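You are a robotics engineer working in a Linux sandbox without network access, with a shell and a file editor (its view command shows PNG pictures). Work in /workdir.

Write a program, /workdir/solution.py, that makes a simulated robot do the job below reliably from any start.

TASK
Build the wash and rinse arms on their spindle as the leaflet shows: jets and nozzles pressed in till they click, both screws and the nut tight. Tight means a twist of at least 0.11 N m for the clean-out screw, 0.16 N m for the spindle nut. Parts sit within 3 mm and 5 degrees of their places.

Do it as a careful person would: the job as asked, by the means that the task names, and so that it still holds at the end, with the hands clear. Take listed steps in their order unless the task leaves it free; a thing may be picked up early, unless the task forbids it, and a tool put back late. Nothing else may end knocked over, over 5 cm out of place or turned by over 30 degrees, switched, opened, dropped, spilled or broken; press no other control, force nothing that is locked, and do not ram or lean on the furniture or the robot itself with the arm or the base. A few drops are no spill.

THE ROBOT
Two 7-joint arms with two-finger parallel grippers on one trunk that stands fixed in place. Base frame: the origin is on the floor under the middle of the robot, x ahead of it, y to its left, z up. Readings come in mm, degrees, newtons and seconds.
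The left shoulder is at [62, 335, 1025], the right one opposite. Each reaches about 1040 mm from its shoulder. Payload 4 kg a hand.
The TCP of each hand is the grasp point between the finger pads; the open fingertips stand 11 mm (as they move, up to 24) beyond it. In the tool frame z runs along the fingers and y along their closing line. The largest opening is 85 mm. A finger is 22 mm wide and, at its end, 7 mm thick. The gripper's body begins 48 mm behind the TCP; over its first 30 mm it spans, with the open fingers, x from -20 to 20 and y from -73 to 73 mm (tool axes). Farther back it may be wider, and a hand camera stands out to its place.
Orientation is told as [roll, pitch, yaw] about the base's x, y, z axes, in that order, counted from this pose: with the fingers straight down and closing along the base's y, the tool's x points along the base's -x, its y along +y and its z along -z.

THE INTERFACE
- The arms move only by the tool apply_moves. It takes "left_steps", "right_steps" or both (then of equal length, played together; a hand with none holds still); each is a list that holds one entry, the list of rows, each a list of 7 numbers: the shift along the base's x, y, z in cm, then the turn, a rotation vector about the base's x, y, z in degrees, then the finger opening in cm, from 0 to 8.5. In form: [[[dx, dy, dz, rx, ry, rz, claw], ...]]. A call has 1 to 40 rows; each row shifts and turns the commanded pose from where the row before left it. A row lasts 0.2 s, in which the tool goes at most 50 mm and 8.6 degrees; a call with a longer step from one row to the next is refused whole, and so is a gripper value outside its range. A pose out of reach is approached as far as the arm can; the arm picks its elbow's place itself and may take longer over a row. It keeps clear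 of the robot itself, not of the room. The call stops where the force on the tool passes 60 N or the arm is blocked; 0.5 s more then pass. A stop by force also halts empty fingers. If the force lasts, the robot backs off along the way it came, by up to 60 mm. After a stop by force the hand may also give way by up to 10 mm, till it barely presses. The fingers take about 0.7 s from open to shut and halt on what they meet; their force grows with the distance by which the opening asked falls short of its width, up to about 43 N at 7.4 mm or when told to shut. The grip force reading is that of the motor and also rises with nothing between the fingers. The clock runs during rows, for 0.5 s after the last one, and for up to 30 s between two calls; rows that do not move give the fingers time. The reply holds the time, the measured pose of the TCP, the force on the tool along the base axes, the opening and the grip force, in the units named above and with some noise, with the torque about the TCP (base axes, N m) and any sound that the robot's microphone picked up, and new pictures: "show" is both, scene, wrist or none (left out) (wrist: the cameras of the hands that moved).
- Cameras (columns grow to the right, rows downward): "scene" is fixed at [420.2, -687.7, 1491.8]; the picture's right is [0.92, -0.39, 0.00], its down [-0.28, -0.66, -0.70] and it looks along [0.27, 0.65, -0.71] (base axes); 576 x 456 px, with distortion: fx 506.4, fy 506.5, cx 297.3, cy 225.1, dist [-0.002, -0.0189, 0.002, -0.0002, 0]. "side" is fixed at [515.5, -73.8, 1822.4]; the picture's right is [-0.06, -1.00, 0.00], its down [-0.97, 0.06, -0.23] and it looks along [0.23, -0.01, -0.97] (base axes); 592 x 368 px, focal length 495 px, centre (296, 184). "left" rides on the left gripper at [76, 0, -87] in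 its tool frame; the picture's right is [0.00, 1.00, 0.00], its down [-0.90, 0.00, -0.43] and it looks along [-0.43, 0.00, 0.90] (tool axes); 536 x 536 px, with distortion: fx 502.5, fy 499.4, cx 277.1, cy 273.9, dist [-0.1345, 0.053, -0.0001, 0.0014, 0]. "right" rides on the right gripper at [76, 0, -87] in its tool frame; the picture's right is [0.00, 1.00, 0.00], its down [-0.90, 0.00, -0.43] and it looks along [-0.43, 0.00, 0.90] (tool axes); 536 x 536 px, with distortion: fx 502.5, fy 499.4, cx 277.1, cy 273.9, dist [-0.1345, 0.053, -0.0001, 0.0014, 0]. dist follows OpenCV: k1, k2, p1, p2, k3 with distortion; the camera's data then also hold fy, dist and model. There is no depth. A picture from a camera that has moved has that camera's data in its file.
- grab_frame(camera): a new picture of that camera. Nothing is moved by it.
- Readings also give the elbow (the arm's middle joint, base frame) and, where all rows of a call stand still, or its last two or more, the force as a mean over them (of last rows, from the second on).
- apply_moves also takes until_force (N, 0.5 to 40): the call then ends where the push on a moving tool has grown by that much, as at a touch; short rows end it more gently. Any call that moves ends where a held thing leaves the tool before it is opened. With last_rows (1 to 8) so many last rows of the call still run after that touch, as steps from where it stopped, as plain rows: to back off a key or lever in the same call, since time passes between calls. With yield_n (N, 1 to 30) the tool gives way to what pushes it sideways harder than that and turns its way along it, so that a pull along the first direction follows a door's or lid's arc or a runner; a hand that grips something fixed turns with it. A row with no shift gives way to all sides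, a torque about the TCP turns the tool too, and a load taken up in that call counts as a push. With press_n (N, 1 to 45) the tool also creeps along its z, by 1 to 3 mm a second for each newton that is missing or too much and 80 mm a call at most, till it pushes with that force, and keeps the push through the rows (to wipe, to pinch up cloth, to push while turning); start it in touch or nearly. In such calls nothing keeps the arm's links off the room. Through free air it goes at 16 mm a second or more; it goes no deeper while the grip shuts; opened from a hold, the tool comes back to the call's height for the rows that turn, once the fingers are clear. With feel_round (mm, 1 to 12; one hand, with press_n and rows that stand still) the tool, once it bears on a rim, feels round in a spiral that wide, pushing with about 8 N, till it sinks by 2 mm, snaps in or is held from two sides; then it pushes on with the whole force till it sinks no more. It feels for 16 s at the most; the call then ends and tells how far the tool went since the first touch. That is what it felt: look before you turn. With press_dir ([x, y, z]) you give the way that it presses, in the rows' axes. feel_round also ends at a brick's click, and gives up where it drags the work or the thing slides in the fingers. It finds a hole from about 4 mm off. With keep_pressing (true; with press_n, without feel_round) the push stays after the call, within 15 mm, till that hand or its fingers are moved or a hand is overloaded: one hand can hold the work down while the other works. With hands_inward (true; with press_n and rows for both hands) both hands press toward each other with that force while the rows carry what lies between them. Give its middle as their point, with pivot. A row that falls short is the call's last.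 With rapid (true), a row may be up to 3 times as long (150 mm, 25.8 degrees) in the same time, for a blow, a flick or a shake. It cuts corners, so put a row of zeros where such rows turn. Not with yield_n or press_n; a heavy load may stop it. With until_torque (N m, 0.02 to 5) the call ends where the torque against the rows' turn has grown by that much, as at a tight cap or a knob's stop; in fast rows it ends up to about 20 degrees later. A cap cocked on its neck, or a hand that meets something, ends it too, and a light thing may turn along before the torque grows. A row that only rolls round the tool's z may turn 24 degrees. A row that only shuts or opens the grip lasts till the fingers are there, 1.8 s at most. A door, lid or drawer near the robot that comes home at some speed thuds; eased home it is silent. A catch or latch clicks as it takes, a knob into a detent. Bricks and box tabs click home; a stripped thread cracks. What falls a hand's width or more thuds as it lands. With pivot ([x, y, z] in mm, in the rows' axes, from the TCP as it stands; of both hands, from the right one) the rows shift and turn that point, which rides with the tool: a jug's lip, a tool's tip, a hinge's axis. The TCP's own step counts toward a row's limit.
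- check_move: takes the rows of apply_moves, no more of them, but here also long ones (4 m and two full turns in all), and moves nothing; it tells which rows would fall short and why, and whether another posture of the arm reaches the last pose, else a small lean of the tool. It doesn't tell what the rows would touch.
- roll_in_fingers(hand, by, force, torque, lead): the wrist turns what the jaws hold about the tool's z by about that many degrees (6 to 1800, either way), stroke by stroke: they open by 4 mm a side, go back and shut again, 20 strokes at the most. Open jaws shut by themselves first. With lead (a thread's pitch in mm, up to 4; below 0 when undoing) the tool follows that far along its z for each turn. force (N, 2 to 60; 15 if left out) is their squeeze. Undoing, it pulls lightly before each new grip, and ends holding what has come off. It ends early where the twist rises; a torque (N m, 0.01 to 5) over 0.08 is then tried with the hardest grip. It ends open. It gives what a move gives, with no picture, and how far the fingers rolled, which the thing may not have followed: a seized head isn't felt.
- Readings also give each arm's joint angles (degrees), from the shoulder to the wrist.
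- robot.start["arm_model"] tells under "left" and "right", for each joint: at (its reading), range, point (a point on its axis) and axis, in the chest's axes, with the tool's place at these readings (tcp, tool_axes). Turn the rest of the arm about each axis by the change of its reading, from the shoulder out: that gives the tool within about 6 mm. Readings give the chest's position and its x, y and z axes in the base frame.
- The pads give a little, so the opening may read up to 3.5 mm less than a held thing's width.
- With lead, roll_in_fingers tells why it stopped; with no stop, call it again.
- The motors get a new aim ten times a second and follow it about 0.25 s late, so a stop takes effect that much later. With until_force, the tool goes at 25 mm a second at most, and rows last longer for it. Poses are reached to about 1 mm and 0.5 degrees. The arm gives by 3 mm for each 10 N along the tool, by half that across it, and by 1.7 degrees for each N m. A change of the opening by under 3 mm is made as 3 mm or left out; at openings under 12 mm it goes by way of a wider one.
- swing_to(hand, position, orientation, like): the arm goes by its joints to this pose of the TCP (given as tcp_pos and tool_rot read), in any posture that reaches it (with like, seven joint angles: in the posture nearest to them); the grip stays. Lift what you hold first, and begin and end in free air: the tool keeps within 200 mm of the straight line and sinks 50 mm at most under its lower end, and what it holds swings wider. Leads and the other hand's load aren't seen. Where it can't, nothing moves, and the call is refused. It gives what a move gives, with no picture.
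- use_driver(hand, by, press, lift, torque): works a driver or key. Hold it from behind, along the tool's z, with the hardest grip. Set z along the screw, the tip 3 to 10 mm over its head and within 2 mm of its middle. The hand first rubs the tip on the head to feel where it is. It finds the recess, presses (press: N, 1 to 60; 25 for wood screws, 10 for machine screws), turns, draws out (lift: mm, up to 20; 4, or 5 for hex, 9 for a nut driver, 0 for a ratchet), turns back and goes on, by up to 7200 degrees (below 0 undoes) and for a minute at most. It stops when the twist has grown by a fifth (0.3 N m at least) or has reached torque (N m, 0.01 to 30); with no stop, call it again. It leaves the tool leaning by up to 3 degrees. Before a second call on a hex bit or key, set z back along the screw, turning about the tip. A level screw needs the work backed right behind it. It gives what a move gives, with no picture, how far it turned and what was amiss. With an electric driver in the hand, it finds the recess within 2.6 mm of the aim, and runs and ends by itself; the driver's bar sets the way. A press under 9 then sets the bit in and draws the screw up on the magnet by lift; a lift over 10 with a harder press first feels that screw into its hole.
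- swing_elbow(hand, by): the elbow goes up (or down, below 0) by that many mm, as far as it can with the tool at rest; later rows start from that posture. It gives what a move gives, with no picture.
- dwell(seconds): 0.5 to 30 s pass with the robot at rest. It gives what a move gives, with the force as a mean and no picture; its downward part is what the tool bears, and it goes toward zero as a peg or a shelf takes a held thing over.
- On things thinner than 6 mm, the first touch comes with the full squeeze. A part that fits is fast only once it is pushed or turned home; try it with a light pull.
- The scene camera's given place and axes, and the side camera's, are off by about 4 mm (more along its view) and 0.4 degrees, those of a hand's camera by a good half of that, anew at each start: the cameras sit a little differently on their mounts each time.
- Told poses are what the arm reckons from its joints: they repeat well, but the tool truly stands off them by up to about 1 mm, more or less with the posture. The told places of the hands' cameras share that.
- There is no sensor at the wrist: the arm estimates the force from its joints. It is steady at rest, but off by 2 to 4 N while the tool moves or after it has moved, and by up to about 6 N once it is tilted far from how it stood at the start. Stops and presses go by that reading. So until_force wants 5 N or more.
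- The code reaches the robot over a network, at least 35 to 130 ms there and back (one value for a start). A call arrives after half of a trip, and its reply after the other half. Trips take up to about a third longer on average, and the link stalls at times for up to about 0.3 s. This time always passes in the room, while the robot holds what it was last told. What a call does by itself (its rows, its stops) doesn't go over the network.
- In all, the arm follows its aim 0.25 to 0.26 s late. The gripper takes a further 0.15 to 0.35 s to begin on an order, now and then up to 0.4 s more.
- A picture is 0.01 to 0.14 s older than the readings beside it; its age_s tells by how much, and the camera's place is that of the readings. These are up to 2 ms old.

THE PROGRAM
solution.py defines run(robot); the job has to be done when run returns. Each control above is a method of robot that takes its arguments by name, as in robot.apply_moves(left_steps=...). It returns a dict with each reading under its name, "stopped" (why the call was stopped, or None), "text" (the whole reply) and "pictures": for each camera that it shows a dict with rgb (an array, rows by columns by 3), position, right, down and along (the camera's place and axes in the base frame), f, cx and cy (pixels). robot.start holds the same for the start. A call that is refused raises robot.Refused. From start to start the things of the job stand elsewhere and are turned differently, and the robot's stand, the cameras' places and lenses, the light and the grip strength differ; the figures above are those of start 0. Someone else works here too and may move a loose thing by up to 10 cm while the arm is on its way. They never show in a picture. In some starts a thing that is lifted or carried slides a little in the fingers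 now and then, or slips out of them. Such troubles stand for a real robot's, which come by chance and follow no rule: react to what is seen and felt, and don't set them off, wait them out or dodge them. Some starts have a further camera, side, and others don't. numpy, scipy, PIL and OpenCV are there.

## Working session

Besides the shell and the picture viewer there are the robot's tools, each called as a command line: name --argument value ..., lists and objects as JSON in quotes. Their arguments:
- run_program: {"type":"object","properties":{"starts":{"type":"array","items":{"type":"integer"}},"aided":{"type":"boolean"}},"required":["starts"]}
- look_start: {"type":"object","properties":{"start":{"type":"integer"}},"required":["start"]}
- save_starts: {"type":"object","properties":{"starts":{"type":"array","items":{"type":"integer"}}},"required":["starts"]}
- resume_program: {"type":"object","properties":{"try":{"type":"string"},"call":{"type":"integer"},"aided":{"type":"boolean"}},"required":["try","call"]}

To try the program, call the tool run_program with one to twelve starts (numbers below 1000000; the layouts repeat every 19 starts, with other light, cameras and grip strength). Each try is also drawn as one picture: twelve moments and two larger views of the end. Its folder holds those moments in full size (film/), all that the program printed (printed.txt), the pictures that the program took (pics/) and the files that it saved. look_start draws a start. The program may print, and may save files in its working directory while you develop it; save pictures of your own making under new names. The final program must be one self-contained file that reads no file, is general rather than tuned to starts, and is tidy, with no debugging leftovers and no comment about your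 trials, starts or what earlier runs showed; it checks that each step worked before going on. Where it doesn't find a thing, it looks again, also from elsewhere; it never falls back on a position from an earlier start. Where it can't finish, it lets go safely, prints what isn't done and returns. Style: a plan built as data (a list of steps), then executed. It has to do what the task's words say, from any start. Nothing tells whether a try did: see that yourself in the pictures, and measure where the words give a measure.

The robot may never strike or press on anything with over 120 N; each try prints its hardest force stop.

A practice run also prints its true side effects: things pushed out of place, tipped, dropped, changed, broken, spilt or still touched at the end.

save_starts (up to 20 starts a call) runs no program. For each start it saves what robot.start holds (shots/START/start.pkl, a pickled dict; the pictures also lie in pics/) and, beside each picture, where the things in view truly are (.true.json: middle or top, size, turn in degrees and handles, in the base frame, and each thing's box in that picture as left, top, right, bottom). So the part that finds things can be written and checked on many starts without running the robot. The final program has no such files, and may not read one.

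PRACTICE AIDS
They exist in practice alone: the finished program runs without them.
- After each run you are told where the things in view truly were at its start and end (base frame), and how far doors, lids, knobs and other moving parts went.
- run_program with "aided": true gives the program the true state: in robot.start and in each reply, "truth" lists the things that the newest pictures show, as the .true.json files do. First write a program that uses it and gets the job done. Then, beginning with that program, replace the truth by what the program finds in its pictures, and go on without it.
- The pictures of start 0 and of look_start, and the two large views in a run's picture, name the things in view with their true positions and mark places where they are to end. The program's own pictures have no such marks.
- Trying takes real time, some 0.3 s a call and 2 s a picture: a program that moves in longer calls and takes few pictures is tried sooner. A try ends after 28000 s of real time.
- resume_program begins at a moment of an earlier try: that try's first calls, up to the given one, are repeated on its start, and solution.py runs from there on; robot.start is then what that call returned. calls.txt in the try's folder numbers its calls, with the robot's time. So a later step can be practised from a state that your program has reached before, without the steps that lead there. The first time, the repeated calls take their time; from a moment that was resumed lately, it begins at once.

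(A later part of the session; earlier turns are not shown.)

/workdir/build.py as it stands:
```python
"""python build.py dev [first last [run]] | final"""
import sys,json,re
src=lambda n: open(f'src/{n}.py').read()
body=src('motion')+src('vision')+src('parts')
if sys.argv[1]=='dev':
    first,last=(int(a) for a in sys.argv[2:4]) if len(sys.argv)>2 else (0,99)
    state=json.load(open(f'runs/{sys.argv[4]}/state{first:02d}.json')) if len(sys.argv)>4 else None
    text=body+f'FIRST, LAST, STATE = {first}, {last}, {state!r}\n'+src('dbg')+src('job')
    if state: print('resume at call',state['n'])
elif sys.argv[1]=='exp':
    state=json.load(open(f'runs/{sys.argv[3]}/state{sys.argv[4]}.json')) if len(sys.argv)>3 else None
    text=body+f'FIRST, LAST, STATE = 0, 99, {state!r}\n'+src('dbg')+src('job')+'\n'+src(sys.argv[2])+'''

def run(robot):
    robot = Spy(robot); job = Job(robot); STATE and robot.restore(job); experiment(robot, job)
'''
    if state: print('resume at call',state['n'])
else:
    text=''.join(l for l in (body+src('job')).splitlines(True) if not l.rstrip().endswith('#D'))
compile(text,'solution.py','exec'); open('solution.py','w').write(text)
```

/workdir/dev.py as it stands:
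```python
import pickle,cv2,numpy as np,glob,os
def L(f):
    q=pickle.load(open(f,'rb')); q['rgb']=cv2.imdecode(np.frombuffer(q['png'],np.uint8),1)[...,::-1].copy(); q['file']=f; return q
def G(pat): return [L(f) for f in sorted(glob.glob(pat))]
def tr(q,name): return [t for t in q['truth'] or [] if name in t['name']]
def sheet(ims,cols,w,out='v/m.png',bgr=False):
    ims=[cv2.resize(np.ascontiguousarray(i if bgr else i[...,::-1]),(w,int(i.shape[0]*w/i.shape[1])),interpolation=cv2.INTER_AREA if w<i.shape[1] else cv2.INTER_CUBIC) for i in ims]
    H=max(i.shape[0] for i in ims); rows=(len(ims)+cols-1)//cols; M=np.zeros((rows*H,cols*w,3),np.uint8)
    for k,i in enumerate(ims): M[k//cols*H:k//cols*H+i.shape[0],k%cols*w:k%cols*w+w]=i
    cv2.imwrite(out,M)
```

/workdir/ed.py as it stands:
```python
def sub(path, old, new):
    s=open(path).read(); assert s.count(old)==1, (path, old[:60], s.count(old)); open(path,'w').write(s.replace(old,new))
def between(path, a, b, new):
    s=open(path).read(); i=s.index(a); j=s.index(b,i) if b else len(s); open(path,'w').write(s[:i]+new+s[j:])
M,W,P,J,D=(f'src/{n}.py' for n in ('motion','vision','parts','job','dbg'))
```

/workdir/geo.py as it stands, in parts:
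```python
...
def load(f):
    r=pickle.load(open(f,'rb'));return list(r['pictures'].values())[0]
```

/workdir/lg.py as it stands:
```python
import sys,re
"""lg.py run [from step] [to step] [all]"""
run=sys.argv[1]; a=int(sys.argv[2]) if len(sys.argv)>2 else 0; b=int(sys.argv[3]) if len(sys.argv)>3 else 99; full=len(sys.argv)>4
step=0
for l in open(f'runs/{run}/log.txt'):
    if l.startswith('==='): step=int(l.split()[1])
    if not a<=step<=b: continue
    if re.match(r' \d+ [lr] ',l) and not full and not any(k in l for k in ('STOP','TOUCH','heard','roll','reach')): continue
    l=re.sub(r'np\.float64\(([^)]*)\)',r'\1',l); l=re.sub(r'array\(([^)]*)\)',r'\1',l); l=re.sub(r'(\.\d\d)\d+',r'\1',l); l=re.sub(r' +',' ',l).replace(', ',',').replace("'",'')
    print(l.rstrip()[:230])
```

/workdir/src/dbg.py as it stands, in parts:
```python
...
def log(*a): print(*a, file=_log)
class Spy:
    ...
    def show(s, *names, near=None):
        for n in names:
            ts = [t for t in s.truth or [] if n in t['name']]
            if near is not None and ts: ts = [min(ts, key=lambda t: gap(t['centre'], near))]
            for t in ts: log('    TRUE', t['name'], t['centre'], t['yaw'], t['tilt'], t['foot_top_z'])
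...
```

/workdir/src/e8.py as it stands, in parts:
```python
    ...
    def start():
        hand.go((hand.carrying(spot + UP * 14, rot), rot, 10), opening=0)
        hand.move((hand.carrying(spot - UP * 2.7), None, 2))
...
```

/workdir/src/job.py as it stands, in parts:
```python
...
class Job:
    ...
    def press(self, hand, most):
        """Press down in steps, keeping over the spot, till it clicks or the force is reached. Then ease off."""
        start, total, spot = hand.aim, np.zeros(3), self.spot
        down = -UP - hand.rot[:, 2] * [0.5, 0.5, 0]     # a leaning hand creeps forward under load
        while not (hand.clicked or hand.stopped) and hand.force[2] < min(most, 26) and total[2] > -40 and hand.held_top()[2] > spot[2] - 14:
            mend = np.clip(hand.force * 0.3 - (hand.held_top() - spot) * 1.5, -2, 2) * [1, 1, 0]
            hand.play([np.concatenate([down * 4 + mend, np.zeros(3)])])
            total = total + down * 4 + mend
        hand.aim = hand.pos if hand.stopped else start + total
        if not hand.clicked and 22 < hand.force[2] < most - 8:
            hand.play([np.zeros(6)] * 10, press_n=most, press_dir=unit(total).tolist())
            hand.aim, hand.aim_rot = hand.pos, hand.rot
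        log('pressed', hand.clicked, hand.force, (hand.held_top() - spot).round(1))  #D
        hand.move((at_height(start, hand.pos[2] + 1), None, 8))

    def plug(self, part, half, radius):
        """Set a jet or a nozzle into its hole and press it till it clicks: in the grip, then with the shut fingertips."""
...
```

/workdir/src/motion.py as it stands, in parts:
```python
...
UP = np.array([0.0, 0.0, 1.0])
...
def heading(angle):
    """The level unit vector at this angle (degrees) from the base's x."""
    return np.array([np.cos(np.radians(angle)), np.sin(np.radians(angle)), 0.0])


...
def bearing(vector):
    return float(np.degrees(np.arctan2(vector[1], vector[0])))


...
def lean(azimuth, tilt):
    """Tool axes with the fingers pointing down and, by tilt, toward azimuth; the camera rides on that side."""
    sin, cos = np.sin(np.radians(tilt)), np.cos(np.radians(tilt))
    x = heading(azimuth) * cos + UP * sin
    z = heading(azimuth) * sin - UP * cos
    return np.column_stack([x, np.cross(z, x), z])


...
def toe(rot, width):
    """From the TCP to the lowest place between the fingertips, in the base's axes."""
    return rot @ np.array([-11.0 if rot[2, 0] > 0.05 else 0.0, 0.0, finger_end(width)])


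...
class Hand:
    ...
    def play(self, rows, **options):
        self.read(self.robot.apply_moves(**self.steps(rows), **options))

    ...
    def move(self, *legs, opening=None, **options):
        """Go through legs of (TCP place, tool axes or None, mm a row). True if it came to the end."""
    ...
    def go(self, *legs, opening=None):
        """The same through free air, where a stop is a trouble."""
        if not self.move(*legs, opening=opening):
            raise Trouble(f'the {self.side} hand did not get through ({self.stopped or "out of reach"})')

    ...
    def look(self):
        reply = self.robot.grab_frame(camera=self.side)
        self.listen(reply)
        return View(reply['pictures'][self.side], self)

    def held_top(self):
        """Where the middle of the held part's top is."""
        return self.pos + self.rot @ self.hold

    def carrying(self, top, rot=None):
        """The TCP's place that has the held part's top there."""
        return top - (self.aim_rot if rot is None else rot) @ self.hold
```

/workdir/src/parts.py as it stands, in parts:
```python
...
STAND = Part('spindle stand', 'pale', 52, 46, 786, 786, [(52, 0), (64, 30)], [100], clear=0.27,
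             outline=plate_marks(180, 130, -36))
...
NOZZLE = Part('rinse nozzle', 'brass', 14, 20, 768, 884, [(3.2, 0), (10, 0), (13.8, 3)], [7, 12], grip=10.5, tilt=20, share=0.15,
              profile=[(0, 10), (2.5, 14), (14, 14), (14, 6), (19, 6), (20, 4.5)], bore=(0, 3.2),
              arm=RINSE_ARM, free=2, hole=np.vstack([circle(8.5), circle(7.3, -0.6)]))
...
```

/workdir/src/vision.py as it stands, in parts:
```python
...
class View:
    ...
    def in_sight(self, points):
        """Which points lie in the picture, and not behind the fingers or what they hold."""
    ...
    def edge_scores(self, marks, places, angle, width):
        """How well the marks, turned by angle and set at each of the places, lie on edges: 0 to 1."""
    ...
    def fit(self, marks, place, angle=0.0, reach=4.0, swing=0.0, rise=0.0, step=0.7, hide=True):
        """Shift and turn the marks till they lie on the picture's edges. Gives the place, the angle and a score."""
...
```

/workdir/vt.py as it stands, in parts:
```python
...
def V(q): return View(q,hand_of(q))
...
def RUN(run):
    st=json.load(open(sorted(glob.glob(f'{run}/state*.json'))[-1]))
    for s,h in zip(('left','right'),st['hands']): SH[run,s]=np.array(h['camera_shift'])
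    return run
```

View /workdir/v/m.png

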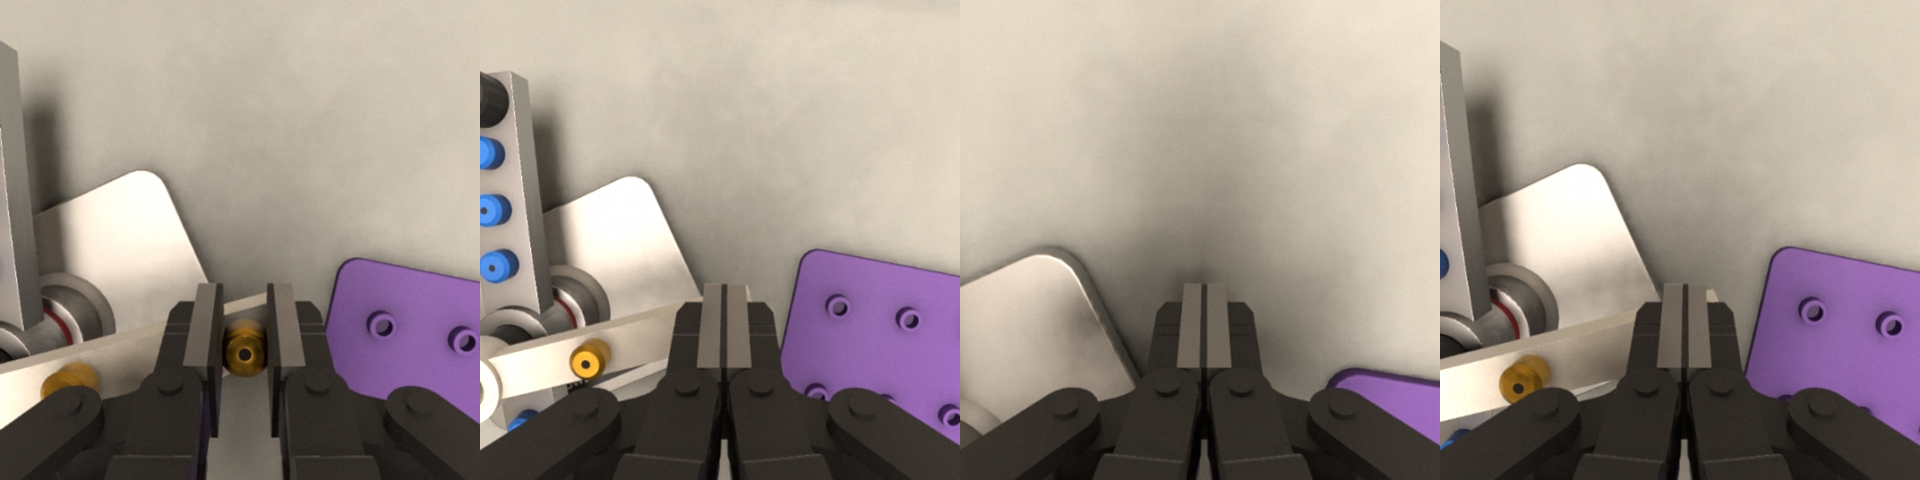

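```bash
cd /workdir && python lg.py 030_start305 13 13 all | grep -A12 "^entered" | cut -c1-150;  python lg.py 030_start303 13 13 all | grep -A32 "^entered" | grep -v TRUE| cut -c1-150; cat > x.py <<'EOF'
from vt import *
q=L('runs/030_start305/p510_r_done.pkl'); print(q['state']['right_joint angles'], q['state']['right_elbow']); 
q=G('runs/030_start303/p*_r_pressed.pkl')[1]; print(q['state']['right_joint angles'], q['state']['right_elbow'])
s=pickle.load(open(glob.glob('shots/*/start.pkl')[0],'rb')); print(s['arm_model']['right'])
EOF
python x.py
```

```text
entered 5.9 [-1.3 -0.1 13.2] [-5.7 -3.1 13.8]
 TRUE wash jet [685.0,-109.0,826.0] -70.0 0 [815.0,836.0]
 TRUE wash arm [752.0,-86.0,813.0] -161.0 5 [784.0,842.0]
 188 r 1 [682.8,-109.8,847.2] [0.0,25.3,-160.0] F[-0.1,-1.3,8.5] Tz0.14 w16.0 t462.2/626
 189 r 1 [682.6,-109.4,846.8] [0.2,25.3,-160.1] F[-2.7,-2.9,14.8] Tz0.14 w16.0 t463.0/628
 190 r 1 [682.4,-109.6,846.3] [0.1,25.5,-160.0] F[-4.7,-3.1,20.4] Tz0.19 w16.0 t463.8/629
 191 r 1 [682.2,-109.7,846.1] [0.2,25.9,-160.0] F[-3.7,-3.3,24.1] Tz0.2 w16.0 t464.5/631
 192 r 1 [681.4,-109.6,845.0] [0.2,26.0,-159.9] F[-7.1,-4.2,28.7] Tz0.11 w16.0 t465.3/633 heard: snap
pressed True [-7.1 -4.2 28.7] [-1.8 -0.4 -6.3]
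 193 r 3 [682.6,-109.3,846.8] [0.1,24.6,-160.1] F[-4.0,-3.1,3.6] Tz0.11 w16.0 t466.5/635
 TRUE wash jet [684.0,-110.0,820.0] -71.0 4 [809.0,831.0]
 TRUE wash arm [753.0,-86.0,813.0] -161.0 4 [786.0,839.0]
 195 r 1 [682.6,-109.4,846.9] [0.1,24.5,-160.1] F[2.0,-1.4,0.2] Tz0.11 w26.0 t468.1/638
entered 5.2 [-1.9 0.1 12.5] [-8.1 -3.6 13.7]
 182 r 1 [645.0,-115.8,847.1] [-0.1,25.4,-159.3] F[-3.7,-0.8,9.5] Tz-0.07 w15.9 t468.4/634
 183 r 1 [645.0,-116.1,846.8] [0.0,25.6,-159.3] F[-4.4,-2.2,14.7] Tz-0.09 w15.9 t469.2/636
 184 r 1 [644.6,-115.7,846.1] [0.1,25.8,-159.3] F[-4.7,-2.8,19.4] Tz-0.07 w15.9 t470.1/637
 185 r 1 [644.3,-115.6,845.8] [0.1,26.2,-159.2] F[-4.8,-2.1,24.5] Tz-0.1 w15.9 t470.9/639
 186 r 1 [644.2,-115.6,845.6] [0.1,26.4,-159.2] F[-6.7,-3.1,29.4] Tz-0.12 w15.9 t471.7/640
pressed False [-6.7 -3.1 29.4] [-1.4 -0.1 -5.4]
 187 r 3 [645.0,-115.0,847.9] [0.0,25.0,-159.4] F[-3.0,-1.9,1.8] Tz-0.14 w15.9 t473.0/642
held wash jet shift [0.06 0.16 0. ] 0.51 [ 646.6 -114.7 830.9]
 190 r 1 [644.9,-114.8,847.8] [0.0,25.1,-159.4] F[-0.1,-0.8,-1.4] Tz-0.11 w25.9 t475.0/647
 191 r 3 [646.7,-115.4,869.5] [0.0,25.2,-159.4] F[0.1,0.3,-2.1] Tz-0.19 w25.7 t476.3/649
 192 r 2 [654.3,-112.8,873.3] [-0.2,9.8,-159.5] F[-0.1,-0.3,-1.7] Tz0.03 w0.0 t477.8/650
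 193 r 10 [653.7,-112.4,856.9] [-0.1,9.8,-159.5] F[-1.4,-1.3,5.6] Tz0.09 w0.0 t480.4/654
 194 r 1 [653.8,-112.8,856.4] [-0.2,9.9,-159.4] F[-2.4,-1.3,10.3] Tz0.08 w0.0 t481.3/655
 195 r 1 [654.1,-113.5,855.9] [-0.2,10.2,-159.5] F[-1.8,-1.0,14.5] Tz0.09 w0.0 t482.1/657
 196 r 1 [654.4,-113.5,855.5] [-0.1,10.4,-159.5] F[-0.1,-1.1,18.1] Tz0.07 w0.0 t483.0/659
 197 r 1 [653.4,-113.0,855.2] [0.0,10.6,-159.6] F[-0.7,-1.1,23.3] Tz0.01 w0.0 t483.8/660
 198 r 1 [652.4,-112.9,853.9] [0.0,10.6,-159.5] F[-2.4,-1.4,26.9] Tz0.04 w0.0 t484.7/662 heard: snap
pressed True [-2.4 -1.4 26.9] [-1.1 0.1 -6. ]
 199 r 3 [653.0,-113.0,855.4] [-0.1,9.7,-159.4] F[-2.5,-1.0,7.3] Tz0.02 w0.0 t486.0/664
 200 r 3 [654.5,-112.8,881.5] [-0.2,9.9,-159.5] F[0.9,-0.3,-0.6] Tz-0.31 w0.0 t487.2/665
CLICKED True
[3.9, 58.8, -25.4, 37.3, 24.5, 68.3, -8.7] [418.0, -310.9, 1244.8]
[-10.2, 52.6, -53.6, 93.5, 70.9, 41.7, -52.9] [384.9, -397.0, 1284.0]
{'at': [-39.9, 32.26, -69.23, 84.43, 30.18, 83.81, 150.52], 'range': [[-175.0, 175.0], [-126.0, 126.0], [-175.0, 175.0], [2.0, 145.0], [-175.0, 175.0], [-117.0, 117.0], [-175.0, 175.0]], 'point': [[60.0, -330.0, -128.4], [56.6, -334.1, 0.0], [138.6, -411.0, 177.9], [222.3, -478.1, 359.0], [400.4, -371.2, 340.0], [492.0, -319.2, 328.7], [492.2, -319.1, 161.3]], 'axis': [[0.0, 0.0, 1.0], [0.6415, 0.7671, 0.0], [-0.4095, 0.3424, -0.8456], [-0.379, 0.7793, 0.4991], [-0.8657, -0.4891, 0.1064], [-0.492, 0.8706, -0.001], [-0.0017, 0.0001, 1.0]], 'slides': [False, False, False, False, False, False, False], 'tcp': [492.4, -319.1, 19.2], 'tool_axes': [[-1.0, 0.0002, -0.0017], [0.0002, 1.0, -0.0001], [0.0017, -0.0001, -1.0]]}
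```

```bash
cd /workdir && cat > src/e8.py <<'EOF'
def experiment(robot, job):
    hand = job.right
    hand.clicked = False
    hand.aim, hand.aim_rot = hand.pos, hand.rot
    spot = np.array([803.65, -184.73, 884]) + heading(-63)
    az = bearing(hand.rot[:, 0])
    def see():
        r = lean(az, 60)
        hand.go((hand.pos + UP * 30, None, 10))
        hand.go((spot + [-45, -8, 18], r, 20), opening=60)
        hand.look(); robot.show('rinse arm')
        hand.go((spot + [-20, -4, 70], lean(az, 20), 20))
    see()
    for tilt, back, forces in ((15, 0.25, (45,)), (25, 0.3, (28, 32, 35, 38, 41, 45)), (8, 0.2, (28, 32, 35, 38, 41, 45))):
        rot = lean(az, tilt)
        hand.hold = toe(rot, 0) @ rot
        hand.go((hand.carrying(spot + UP * 14, rot), rot, 10), opening=0)
        hand.move((hand.carrying(spot - UP * 2.7), None, 2))
        for force in forces:
            hand.play([np.zeros(6)] * (25 if len(forces) == 1 else 8), press_n=force, keep_pressing=True, press_dir=(-UP - heading(az) * back).tolist())
            log('PRESS', tilt, force, hand.force, (hand.held_top() - spot).round(1), hand.clicked, hand.stopped, hand.reply['right_joint angles'])
            if hand.stopped or hand.held_top()[2] < spot[2] - 10: break
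        hand.aim, hand.aim_rot = hand.pos, hand.rot
        hand.move((hand.pos + UP * 15, None, 5))
        see()
EOF
python build.py exp e8 030_start305 26
```

```text
resume at call 464
```

resume_program --try "030_start305" --call 496 --aided true

```text
start 305: the program crashed; ended at 969 s after 22 calls; force stops 0; side effects: wash arms rinse is still touched; picture: runs/039_start305/film.png
truly, at the start (base frame, mm): spindle stand middle [752.0, -86.0, 820.0], turned -55.0 degrees; thrust washer middle [613.0, 324.0, 752.0], turned -81.0 degrees; bearing bush middle [622.0, 267.0, 765.0], turned -81.0 degrees; wash arm middle [783.0, 237.0, 764.0], turned -81.0 degrees; arm spacer middle [631.0, 213.0, 759.0], turned -81.0 degrees; rinse arm middle [710.0, 226.0, 760.0], turned -81.0 degrees; top washer middle [639.0, 160.0, 752.0], turned -81.0 degrees; clean-out screw middle [790.0, -420.0, 765.0], turned -90.0 degrees; clean-out screw middle [725.0, -420.0, 765.0], turned -90.0 degrees; wash jet middle [790.0, -265.0, 759.0], turned -90.0 degrees; wash jet middle [790.0, -315.0, 759.0], turned -90.0 degrees; wash jet middle [790.0, -365.0, 759.0], turned -90.0 degrees; wash jet middle [725.0, -265.0, 759.0], turned -90.0 degrees; wash jet middle [725.0, -315.0, 759.0], turned -90.0 degrees; wash jet middle [725.0, -365.0, 759.0], turned -90.0 degrees; rinse nozzle middle [660.0, -265.0, 758.0], turned -90.0 degrees
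truly, at the end (base frame, mm): spindle stand middle [752.0, -86.0, 820.0], turned -55.0 degrees; thrust washer middle [752.0, -85.0, 790.0], turned -115.0 degrees; bearing bush middle [752.0, -85.0, 812.0], turned -112.0 degrees; wash arm middle [753.0, -85.0, 811.0], turned 15.0 degrees; arm spacer middle [752.0, -86.0, 840.0], turned -117.0 degrees; rinse arm middle [752.0, -86.0, 863.0], turned 116.0 degrees; top washer middle [639.0, 160.0, 752.0], turned -81.0 degrees; clean-out screw middle [874.0, -52.0, 827.0], turned 103.0 degrees; clean-out screw middle [631.0, -119.0, 827.0], turned -76.0 degrees; wash jet middle [683.0, -104.0, 824.0], turned -71.0 degrees; wash jet middle [710.0, -97.0, 824.0], turned -71.0 degrees; wash jet middle [656.0, -112.0, 824.0], turned -70.0 degrees; wash jet middle [849.0, -59.0, 824.0], turned 107.0 degrees; wash jet middle [795.0, -73.0, 824.0], turned 107.0 degrees; wash jet middle [822.0, -66.0, 824.0], turned 106.0 degrees; rinse nozzle middle [703.0, 14.0, 878.0], turned 101.0 degrees
Traceback (most recent call last):
  File "solution.py", line 1425, in run
    robot = Spy(robot); job = Job(robot); STATE and robot.restore(job); experiment(robot, job)
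                                                                        ~~~~~~~~~~^^^^^^^^^^^^
  File "solution.py", line 1413, in experiment
    hand.go((hand.carrying(spot + UP * 14, rot), rot, 10), opening=0)
    ~~~~~~~^^^^^^^^^^^^^^^^^^^^^^^^^^^^^^^^^^^^^^^^^^^^^^^^^^^^^^^^^^
  File "solution.py", line 197, in go
    raise Trouble(f'the {self.side} hand did not get through ({self.stopped or "out of reach"})')
<run_path>.Trouble: the right hand did not get through (out of reach)
```

```bash
cd /workdir; python lg.py 039_start305 0 99 | cut -c1-260; cat > x.py <<'EOF'
from vt import *
sheet([q['rgb'][150:450,120:420] for q in G('runs/039_start305/*.pkl')],4,480)
EOF
python x.py
```

```text
 TRUE rinse arm [752.0,-85.0,863.0] 117.0 1 [848.0,878.0]
 471 r 25 {press_n: 45,keep_pressing: True,press_dir: [-0.2,-0.0,-1.0]} [806.8,-187.0,905.2] [0.0,18.5,-169.0] F[0.3,0.2,3.0] Tz0.09 w0.0 t944.1/41 heard: snap STOP hand): the arm was blocked; the commanded pose is
PRESS 15 45 [0.3 0.2 3. ] [ 0. -1.9 -5.3] True stopped in row 25 (right hand): the arm was blocked; the commanded pose is now the measured one [4.7,58.5,-19.3,42.5,19.0,62.6,-7.6]
 TRUE rinse arm [753.0,-86.0,863.0] 116.0 2 [847.0,880.0]
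PRESS 25 28 [ 3.9 -0.6 26.5] [-0.1 -0.6 -5.7] True None [6.3,50.6,-9.6,61.3,10.5,41.3,-5.5]
 480 r 8 {press_n: 32,keep_pressing: True,press_dir: [-0.3,-0.1,-1.0]} [802.5,-186.6,905.5] [-0.2,28.1,-168.9] F[1.2,-0.6,2.1] Tz0.07 w0.0 t960.6/90 STOP hand): the arm was blocked; the commanded pose is
PRESS 25 32 [ 1.2 -0.6 2.1] [ 0.1 -0.6 -5.1] True stopped in row 8 (right hand): the arm was blocked; the commanded pose is now the measured one [6.4,50.1,-9.4,62.5,10.4,40.0,-5.8]
 TRUE rinse arm [752.0,-86.0,863.0] 116.0 2 [847.0,880.0]
 486 r 5 [805.8,-185.2,928.5] [0.1,10.2,-168.8] F[1.5,-0.3,-1.3] Tz-0.11 w0.0 t968.9/114 right hand out of reach,approached as far as the arm can: row 5 (row 5: joint 4 at its end (1 is at the shoulder); shor
```

View /workdir/v/m.png

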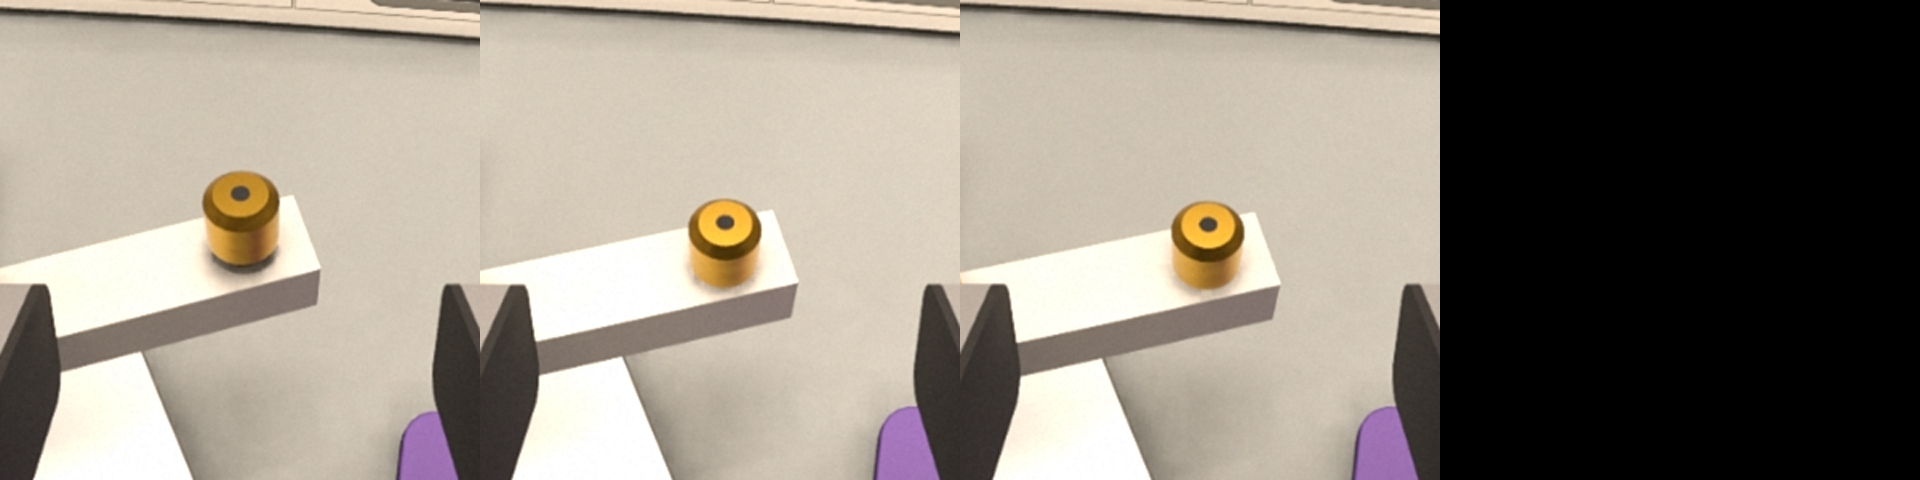

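```bash
cd /workdir && cat > src/e8.py <<'EOF'
OFF, WIGGLE = -1.5, 0
def experiment(robot, job):
    hand = job.right
    hand.clicked = False
    hand.aim, hand.aim_rot = hand.pos, hand.rot
    az = bearing(hand.rot[:, 0])
    spot = np.array([803.65, -184.73, 884]) + heading(-63) + heading(az) * OFF
    rot = lean(az, 15)
    hand.hold = toe(rot, 0) @ rot
    hand.go((hand.carrying(spot + UP * 14, rot), rot, 10), opening=0)
    hand.move((hand.carrying(spot - UP * 2.7), None, 2))
    ring = np.array([[*heading(a) * WIGGLE, 0, 0, 0] for a in np.arange(12) * 90 + 45])
    for force in (15, 20, 25, 30, 35, 40, 45):
        hand.play(list(ring), press_n=force, keep_pressing=True, press_dir=(-UP - heading(az) * 0.22).tolist())
        log('PRESS', force, hand.force, (hand.held_top() - spot).round(1), hand.clicked)
        if hand.clicked or hand.held_top()[2] < spot[2] - 10: break
EOF
python build.py exp e8 030_start305 26
```

```text
resume at call 464
```

resume_program --try "030_start305" --call 496 --aided true

```text
start 305: the program ran to its end; ended at 954 s after 9 calls; force stops 0; side effects: wash arms rinse is still touched; wash arms nozzle is still touched; picture: runs/040_start305/film.png
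truly, at the start (base frame, mm): spindle stand middle [752.0, -86.0, 820.0], turned -55.0 degrees; thrust washer middle [613.0, 324.0, 752.0], turned -81.0 degrees; bearing bush middle [622.0, 267.0, 765.0], turned -81.0 degrees; wash arm middle [783.0, 237.0, 764.0], turned -81.0 degrees; arm spacer middle [631.0, 213.0, 759.0], turned -81.0 degrees; rinse arm middle [710.0, 226.0, 760.0], turned -81.0 degrees; top washer middle [639.0, 160.0, 752.0], turned -81.0 degrees; clean-out screw middle [790.0, -420.0, 765.0], turned -90.0 degrees; clean-out screw middle [725.0, -420.0, 765.0], turned -90.0 degrees; wash jet middle [790.0, -265.0, 759.0], turned -90.0 degrees; wash jet middle [790.0, -315.0, 759.0], turned -90.0 degrees; wash jet middle [790.0, -365.0, 759.0], turned -90.0 degrees; wash jet middle [725.0, -265.0, 759.0], turned -90.0 degrees; wash jet middle [725.0, -315.0, 759.0], turned -90.0 degrees; wash jet middle [725.0, -365.0, 759.0], turned -90.0 degrees; rinse nozzle middle [660.0, -265.0, 758.0], turned -90.0 degrees
truly, at the end (base frame, mm): spindle stand middle [752.0, -86.0, 820.0], turned -55.0 degrees; thrust washer middle [752.0, -85.0, 790.0], turned -114.0 degrees; bearing bush middle [752.0, -85.0, 812.0], turned -112.0 degrees; wash arm middle [753.0, -85.0, 811.0], turned 16.0 degrees; arm spacer middle [752.0, -86.0, 840.0], turned -116.0 degrees; rinse arm middle [752.0, -86.0, 863.0], turned 117.0 degrees; top washer middle [639.0, 160.0, 752.0], turned -81.0 degrees; clean-out screw middle [874.0, -51.0, 827.0], turned 103.0 degrees; clean-out screw middle [631.0, -119.0, 827.0], turned -76.0 degrees; wash jet middle [683.0, -104.0, 824.0], turned -71.0 degrees; wash jet middle [710.0, -97.0, 824.0], turned -71.0 degrees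; wash jet middle [656.0, -112.0, 824.0], turned -70.0 degrees; wash jet middle [849.0, -58.0, 824.0], turned 107.0 degrees; wash jet middle [795.0, -73.0, 824.0], turned 107.0 degrees; wash jet middle [822.0, -66.0, 824.0], turned 106.0 degrees; rinse nozzle middle [702.0, 14.0, 879.0], turned 102.0 degrees
```

```bash
cd /workdir; r=$(ls runs | tail -1); echo $r; python lg.py $r 0 99 | grep PRESS | cut -c1-200
```

```text
040_start305
PRESS 15 [ 3.3 -0.2 14.5] [ 0.9 -0.7 -1.1] False
PRESS 20 [ 3.8 0.1 19.3] [ 0.6 -0.5 -1.6] False
PRESS 25 [ 4.5 0.7 25.1] [ 1.2 0.1 -2.1] False
PRESS 30 [ 4.9 1.1 30.3] [ 1.8 0. -2.7] False
PRESS 35 [1.9 0.4 2.7] [ 2.6 -0.5 -2.1] False
PRESS 40 [0.7 0.6 2.8] [ 3.8 -0.4 -2.4] False
PRESS 45 [0.8 0. 3.2] [ 4.9 -1.1 -4.3] False
```

```bash
cd /workdir && python - <<'EOF'
from ed import *
sub(J,"hand.play([np.zeros(6)] * 10, press_n=most","hand.play([np.zeros(6)] * 25, press_n=most")
EOF
cat > src/e8.py <<'EOF'
def experiment(robot, job):
    hand = job.right
    hand.clicked = False; hand.part = None
    hand.aim, hand.aim_rot = hand.pos, hand.rot
    az = bearing(hand.rot[:, 0])
    job.spot = spot = np.array([803.65, -184.73, 884]) + heading(-63)
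    try:
        job.plug(NOZZLE, 1, 112)
    except Trouble as t:
        log('TROUBLE', t)
    rot = lean(az, 15)
    hand.hold = toe(rot, 0) @ rot
    for off, wiggle in ((0, 0), (-3, 0), (-1, 2.0)):
        if hand.clicked: break
        s = spot + heading(az) * off
        hand.go((hand.carrying(s + UP * 14, rot), rot, 10), opening=0)
        hand.move((hand.carrying(s - UP * 3.7), None, 2))
        ring = np.array([[*heading(a) * wiggle, 0, 0, 0] for a in np.arange(28) * 90 + 45])
        hand.play(list(ring), press_n=45, press_dir=(-UP - heading(az) * 0.27).tolist())
        log('PRESS', off, wiggle, hand.force, (hand.held_top() - spot).round(1), hand.clicked)
        hand.aim, hand.aim_rot = hand.pos, hand.rot
        hand.move((hand.pos + UP * 15, None, 5))
EOF
python build.py exp e8 030_start305 26
```

```text
resume at call 464
```

resume_program --try "030_start305" --call 496 --aided true

```text
start 305: the program ran to its end; ended at 968 s after 22 calls; force stops 0; side effects: wash arms rinse is still touched; picture: runs/041_start305/film.png
truly, at the start (base frame, mm): spindle stand middle [752.0, -86.0, 820.0], turned -55.0 degrees; thrust washer middle [613.0, 324.0, 752.0], turned -81.0 degrees; bearing bush middle [622.0, 267.0, 765.0], turned -81.0 degrees; wash arm middle [783.0, 237.0, 764.0], turned -81.0 degrees; arm spacer middle [631.0, 213.0, 759.0], turned -81.0 degrees; rinse arm middle [710.0, 226.0, 760.0], turned -81.0 degrees; top washer middle [639.0, 160.0, 752.0], turned -81.0 degrees; clean-out screw middle [790.0, -420.0, 765.0], turned -90.0 degrees; clean-out screw middle [725.0, -420.0, 765.0], turned -90.0 degrees; wash jet middle [790.0, -265.0, 759.0], turned -90.0 degrees; wash jet middle [790.0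, -315.0, 759.0], turned -90.0 degrees; wash jet middle [790.0, -365.0, 759.0], turned -90.0 degrees; wash jet middle [725.0, -265.0, 759.0], turned -90.0 degrees; wash jet middle [725.0, -315.0, 759.0], turned -90.0 degrees; wash jet middle [725.0, -365.0, 759.0], turned -90.0 degrees; rinse nozzle middle [660.0, -265.0, 758.0], turned -90.0 degrees
truly, at the end (base frame, mm): spindle stand middle [752.0, -86.0, 820.0], turned -55.0 degrees; thrust washer middle [752.0, -85.0, 790.0], turned -115.0 degrees; wash arm middle [753.0, -85.0, 811.0], turned 15.0 degrees; arm spacer middle [752.0, -86.0, 840.0], turned -117.0 degrees; rinse arm middle [752.0, -86.0, 863.0], turned 116.0 degrees; top washer middle [639.0, 160.0, 752.0], turned -81.0 degrees; clean-out screw middle [874.0, -52.0, 827.0], turned 103.0 degrees; clean-out screw middle [631.0, -119.0, 827.0], turned -76.0 degrees; wash jet middle [683.0, -104.0, 824.0], turned -71.0 degrees; wash jet middle [710.0, -97.0, 824.0], turned -71.0 degrees; wash jet middle [656.0, -112.0, 824.0], turned -70.0 degrees; wash jet middle [849.0, -59.0, 824.0], turned 107.0 degrees; wash jet middle [795.0, -73.0, 824.0], turned 107.0 degrees; wash jet middle [822.0, -66.0, 824.0], turned 106.0 degrees; rinse nozzle middle [704.0, 15.0, 879.0], turned 101.0 degrees; rinse nozzle middle [801.0, -187.0, 870.0], turned -79.0 degrees
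```

```bash
cd /workdir; r=$(ls runs | tail -1); echo $r; python lg.py $r 0 99 all | grep -v TRUE | cut -c1-200
```

```text
041_start305
 465 r 2 [808.9,-183.7,924.6] [-0.3,15.1,-168.6] F[1.1,-0.1,-1.3] Tz-0.03 w0.0 t929.0/3
 466 r 9 [809.6,-185.1,913.5] [-0.2,15.5,-168.8] F[1.7,-0.8,5.8] Tz-0.04 w0.0 t931.4/10
 467 r 1 [808.9,-185.9,911.9] [-0.1,15.7,-169.0] F[4.4,-1.0,7.9] Tz-0.03 w0.0 t932.1/13
 468 r 1 [809.0,-185.6,910.5] [0.0,15.7,-169.0] F[3.9,-1.9,9.7] Tz-0.09 w0.0 t932.9/15
 469 r 1 [808.6,-185.2,909.1] [0.1,16.0,-169.0] F[4.0,-1.7,12.5] Tz-0.08 w0.0 t933.7/18
 470 r 1 [808.9,-184.9,908.8] [0.1,16.1,-168.9] F[3.1,-1.9,16.2] Tz-0.04 w0.0 t934.5/20
 471 r 1 [808.8,-184.8,908.6] [0.1,16.4,-169.0] F[4.6,-1.8,19.0] Tz-0.03 w0.0 t935.2/23
 472 r 1 [809.2,-184.7,908.4] [0.0,16.9,-169.0] F[5.9,-1.4,22.8] Tz-0.12 w0.0 t936.0/25
 473 r 1 [808.8,-185.0,908.3] [0.0,17.2,-169.1] F[7.0,-1.1,25.6] Tz-0.09 w0.0 t936.8/28
 474 r 1 [809.0,-185.2,908.0] [0.0,17.4,-169.0] F[5.9,-1.4,29.3] Tz-0.06 w0.0 t937.5/31
 475 r 25 {press_n: 45,press_dir: [-0.2,-0.0,-1.0]} [809.4,-186.5,907.7] [-0.2,18.6,-169.2] F[0.7,-0.2,2.8] Tz0.02 w0.0 t943.6/52 STOP hand): the arm was blocked; the commanded pose is
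pressed False [ 0.7 -0.2 2.8] [ 2.7 -1.3 -2.8]
 476 r 1 [810.3,-185.9,907.4] [-0.1,18.6,-169.2] F[1.3,-1.8,2.3] Tz-0.04 w0.0 t944.3/54
 477 r 3 [809.5,-184.5,937.0] [-0.2,18.6,-169.1] F[2.8,0.0,-0.8] Tz-0.1 w0.0 t945.5/58
CLICKED False
TROUBLE the rinse nozzle does not click
 479 r 2 [808.5,-184.4,923.3] [-0.1,15.0,-168.7] F[2.6,-0.9,0.8] Tz0.06 w0.0 t946.6/62
 480 r 9 [808.5,-184.4,908.5] [-0.1,15.1,-168.7] F[2.0,0.7,2.7] Tz-0.05 w0.0 t948.9/70
 481 r 28 {press_n: 45,press_dir: [-0.3,-0.1,-1.0]} [806.9,-185.0,908.0] [-0.3,18.6,-169.0] F[0.8,-1.5,2.3] Tz0.03 w0.0 t955.6/92 STOP hand): the arm was blocked; the commanded pose is
PRESS 0 0 [ 0.8 -1.5 2.3] [ 0.1 0.2 -2.5] False
 482 r 3 [806.9,-184.9,921.4] [-0.2,18.6,-169.0] F[1.8,-0.6,-0.8] Tz0.13 w0.0 t956.8/97
 483 r 1 [806.2,-185.5,923.4] [-0.2,15.0,-169.0] F[1.7,0.1,-0.2] Tz-0.04 w0.0 t957.5/100
 484 r 9 [805.7,-185.4,908.6] [-0.2,15.1,-169.0] F[0.3,0.2,2.6] Tz-0.01 w0.0 t959.9/108
 485 r 28 {press_n: 45,press_dir: [-0.3,-0.1,-1.0]} [801.2,-186.0,905.6] [-0.1,17.9,-168.8] F[-0.3,-0.7,2.9] Tz-0.06 w0.0 t966.5/132 heard: snap STOP hand): the arm was blocked; the commanded pose is
PRESS -3 0 [-0.3 -0.7 2.9] [-5.9 -0.9 -4.9] True
 486 r 3 [802.6,-185.7,918.2] [-0.1,18.0,-168.8] F[2.7,-1.2,-1.0] Tz-0.1 w0.0 t967.7/136
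```

```bash
cd /workdir && cat > x.py <<'EOF'
from vt import *
import collections
rng=np.random.default_rng(0)
plate=STAND.outline; 
for run in sorted(glob.glob('runs/030_start*')+glob.glob('runs/024_start*')):
    RUN(run); fs=sorted(glob.glob(run+'/p*_arm.pkl')+glob.glob(run+'/p*_placed.pkl')+glob.glob(run+'/p*_stand.pkl'))
    good=[];bad=[];rim=[];out=[]
    for f in fs[::max(1,len(fs)//9)]+fs[-2:]:
        q=L(f); ts=tr(q,'spindle stand')
        if not ts: continue
        t=ts[0]; v=V(q); c=np.array([*t['centre'][:2],786.])
        if not v.in_sight(c[None])[0]: continue
        p,a,s=v.fit(STAND.marks,c,t['yaw'],reach=6,swing=4,step=1.0); good.append(s)
        rim.append(v.edge_scores(STAND.rims,p[None],a,0.1)[0]); out.append(v.edge_scores(plate,p[None],a,0.1)[0])
        for k in range(2):
            d=heading(rng.uniform(0,360))*rng.uniform(15,90)
            bad.append(v.fit(STAND.marks,c+d,t['yaw']+rng.choice([0,rng.uniform(-20,20)]),reach=6,swing=4,step=1.0)[2])
    print(run[-12:],'good min %.2f med %.2f'%(min(good),np.median(good)),'rim min %.2f'%min(rim),'outline min %.2f'%min(out),'| bad max %.2f med %.2f'%(max(bad),np.median(bad)))
EOF
time python x.py; cat > y.py <<'EOF'
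from vt import *
fs=sorted(glob.glob('runs/030_start300/p*_arm.pkl'))
sheet([L(f)['rgb'] for f in fs[-4:-2]]+[L(sorted(glob.glob('runs/030_start300/p*_stand.pkl'))[2])['rgb']],3,536)
EOF
python y.py
```

```text
024_start100 good min 0.28 med 0.36 rim min 0.21 outline min 0.32 | bad max 0.18 med 0.12
024_start101 good min 0.31 med 0.34 rim min 0.19 outline min 0.36 | bad max 0.22 med 0.15
024_start102 good min 0.32 med 0.40 rim min 0.26 outline min 0.36 | bad max 0.21 med 0.10
024_start103 good min 0.30 med 0.36 rim min 0.20 outline min 0.36 | bad max 0.22 med 0.11
024_start104 good min 0.31 med 0.36 rim min 0.23 outline min 0.35 | bad max 0.24 med 0.11
024_start105 good min 0.37 med 0.40 rim min 0.34 outline min 0.39 | bad max 0.17 med 0.12
024_start106 good min 0.38 med 0.41 rim min 0.26 outline min 0.42 | bad max 0.21 med 0.13
024_start107 good min 0.35 med 0.39 rim min 0.32 outline min 0.37 | bad max 0.19 med 0.12
030_start300 good min 0.25 med 0.27 rim min 0.17 outline min 0.25 | bad max 0.19 med 0.13
030_start301 good min 0.32 med 0.37 rim min 0.21 outline min 0.37 | bad max 0.23 med 0.13
030_start302 good min 0.31 med 0.36 rim min 0.21 outline min 0.34 | bad max 0.21 med 0.12
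030_start303 good min 0.32 med 0.40 rim min 0.19 outline min 0.36 | bad max 0.21 med 0.12
030_start304 good min 0.28 med 0.33 rim min 0.20 outline min 0.32 | bad max 0.18 med 0.12
030_start305 good min 0.30 med 0.39 rim min 0.23 outline min 0.33 | bad max 0.24 med 0.12
030_start306 good min 0.30 med 0.37 rim min 0.22 outline min 0.35 | bad max 0.19 med 0.11
030_start307 good min 0.42 med 0.42 rim min 0.43 outline min 0.41 | bad max 0.17 med 0.09
real	0m48.019s
user	0m47.795s
sys	0m0.344s
```

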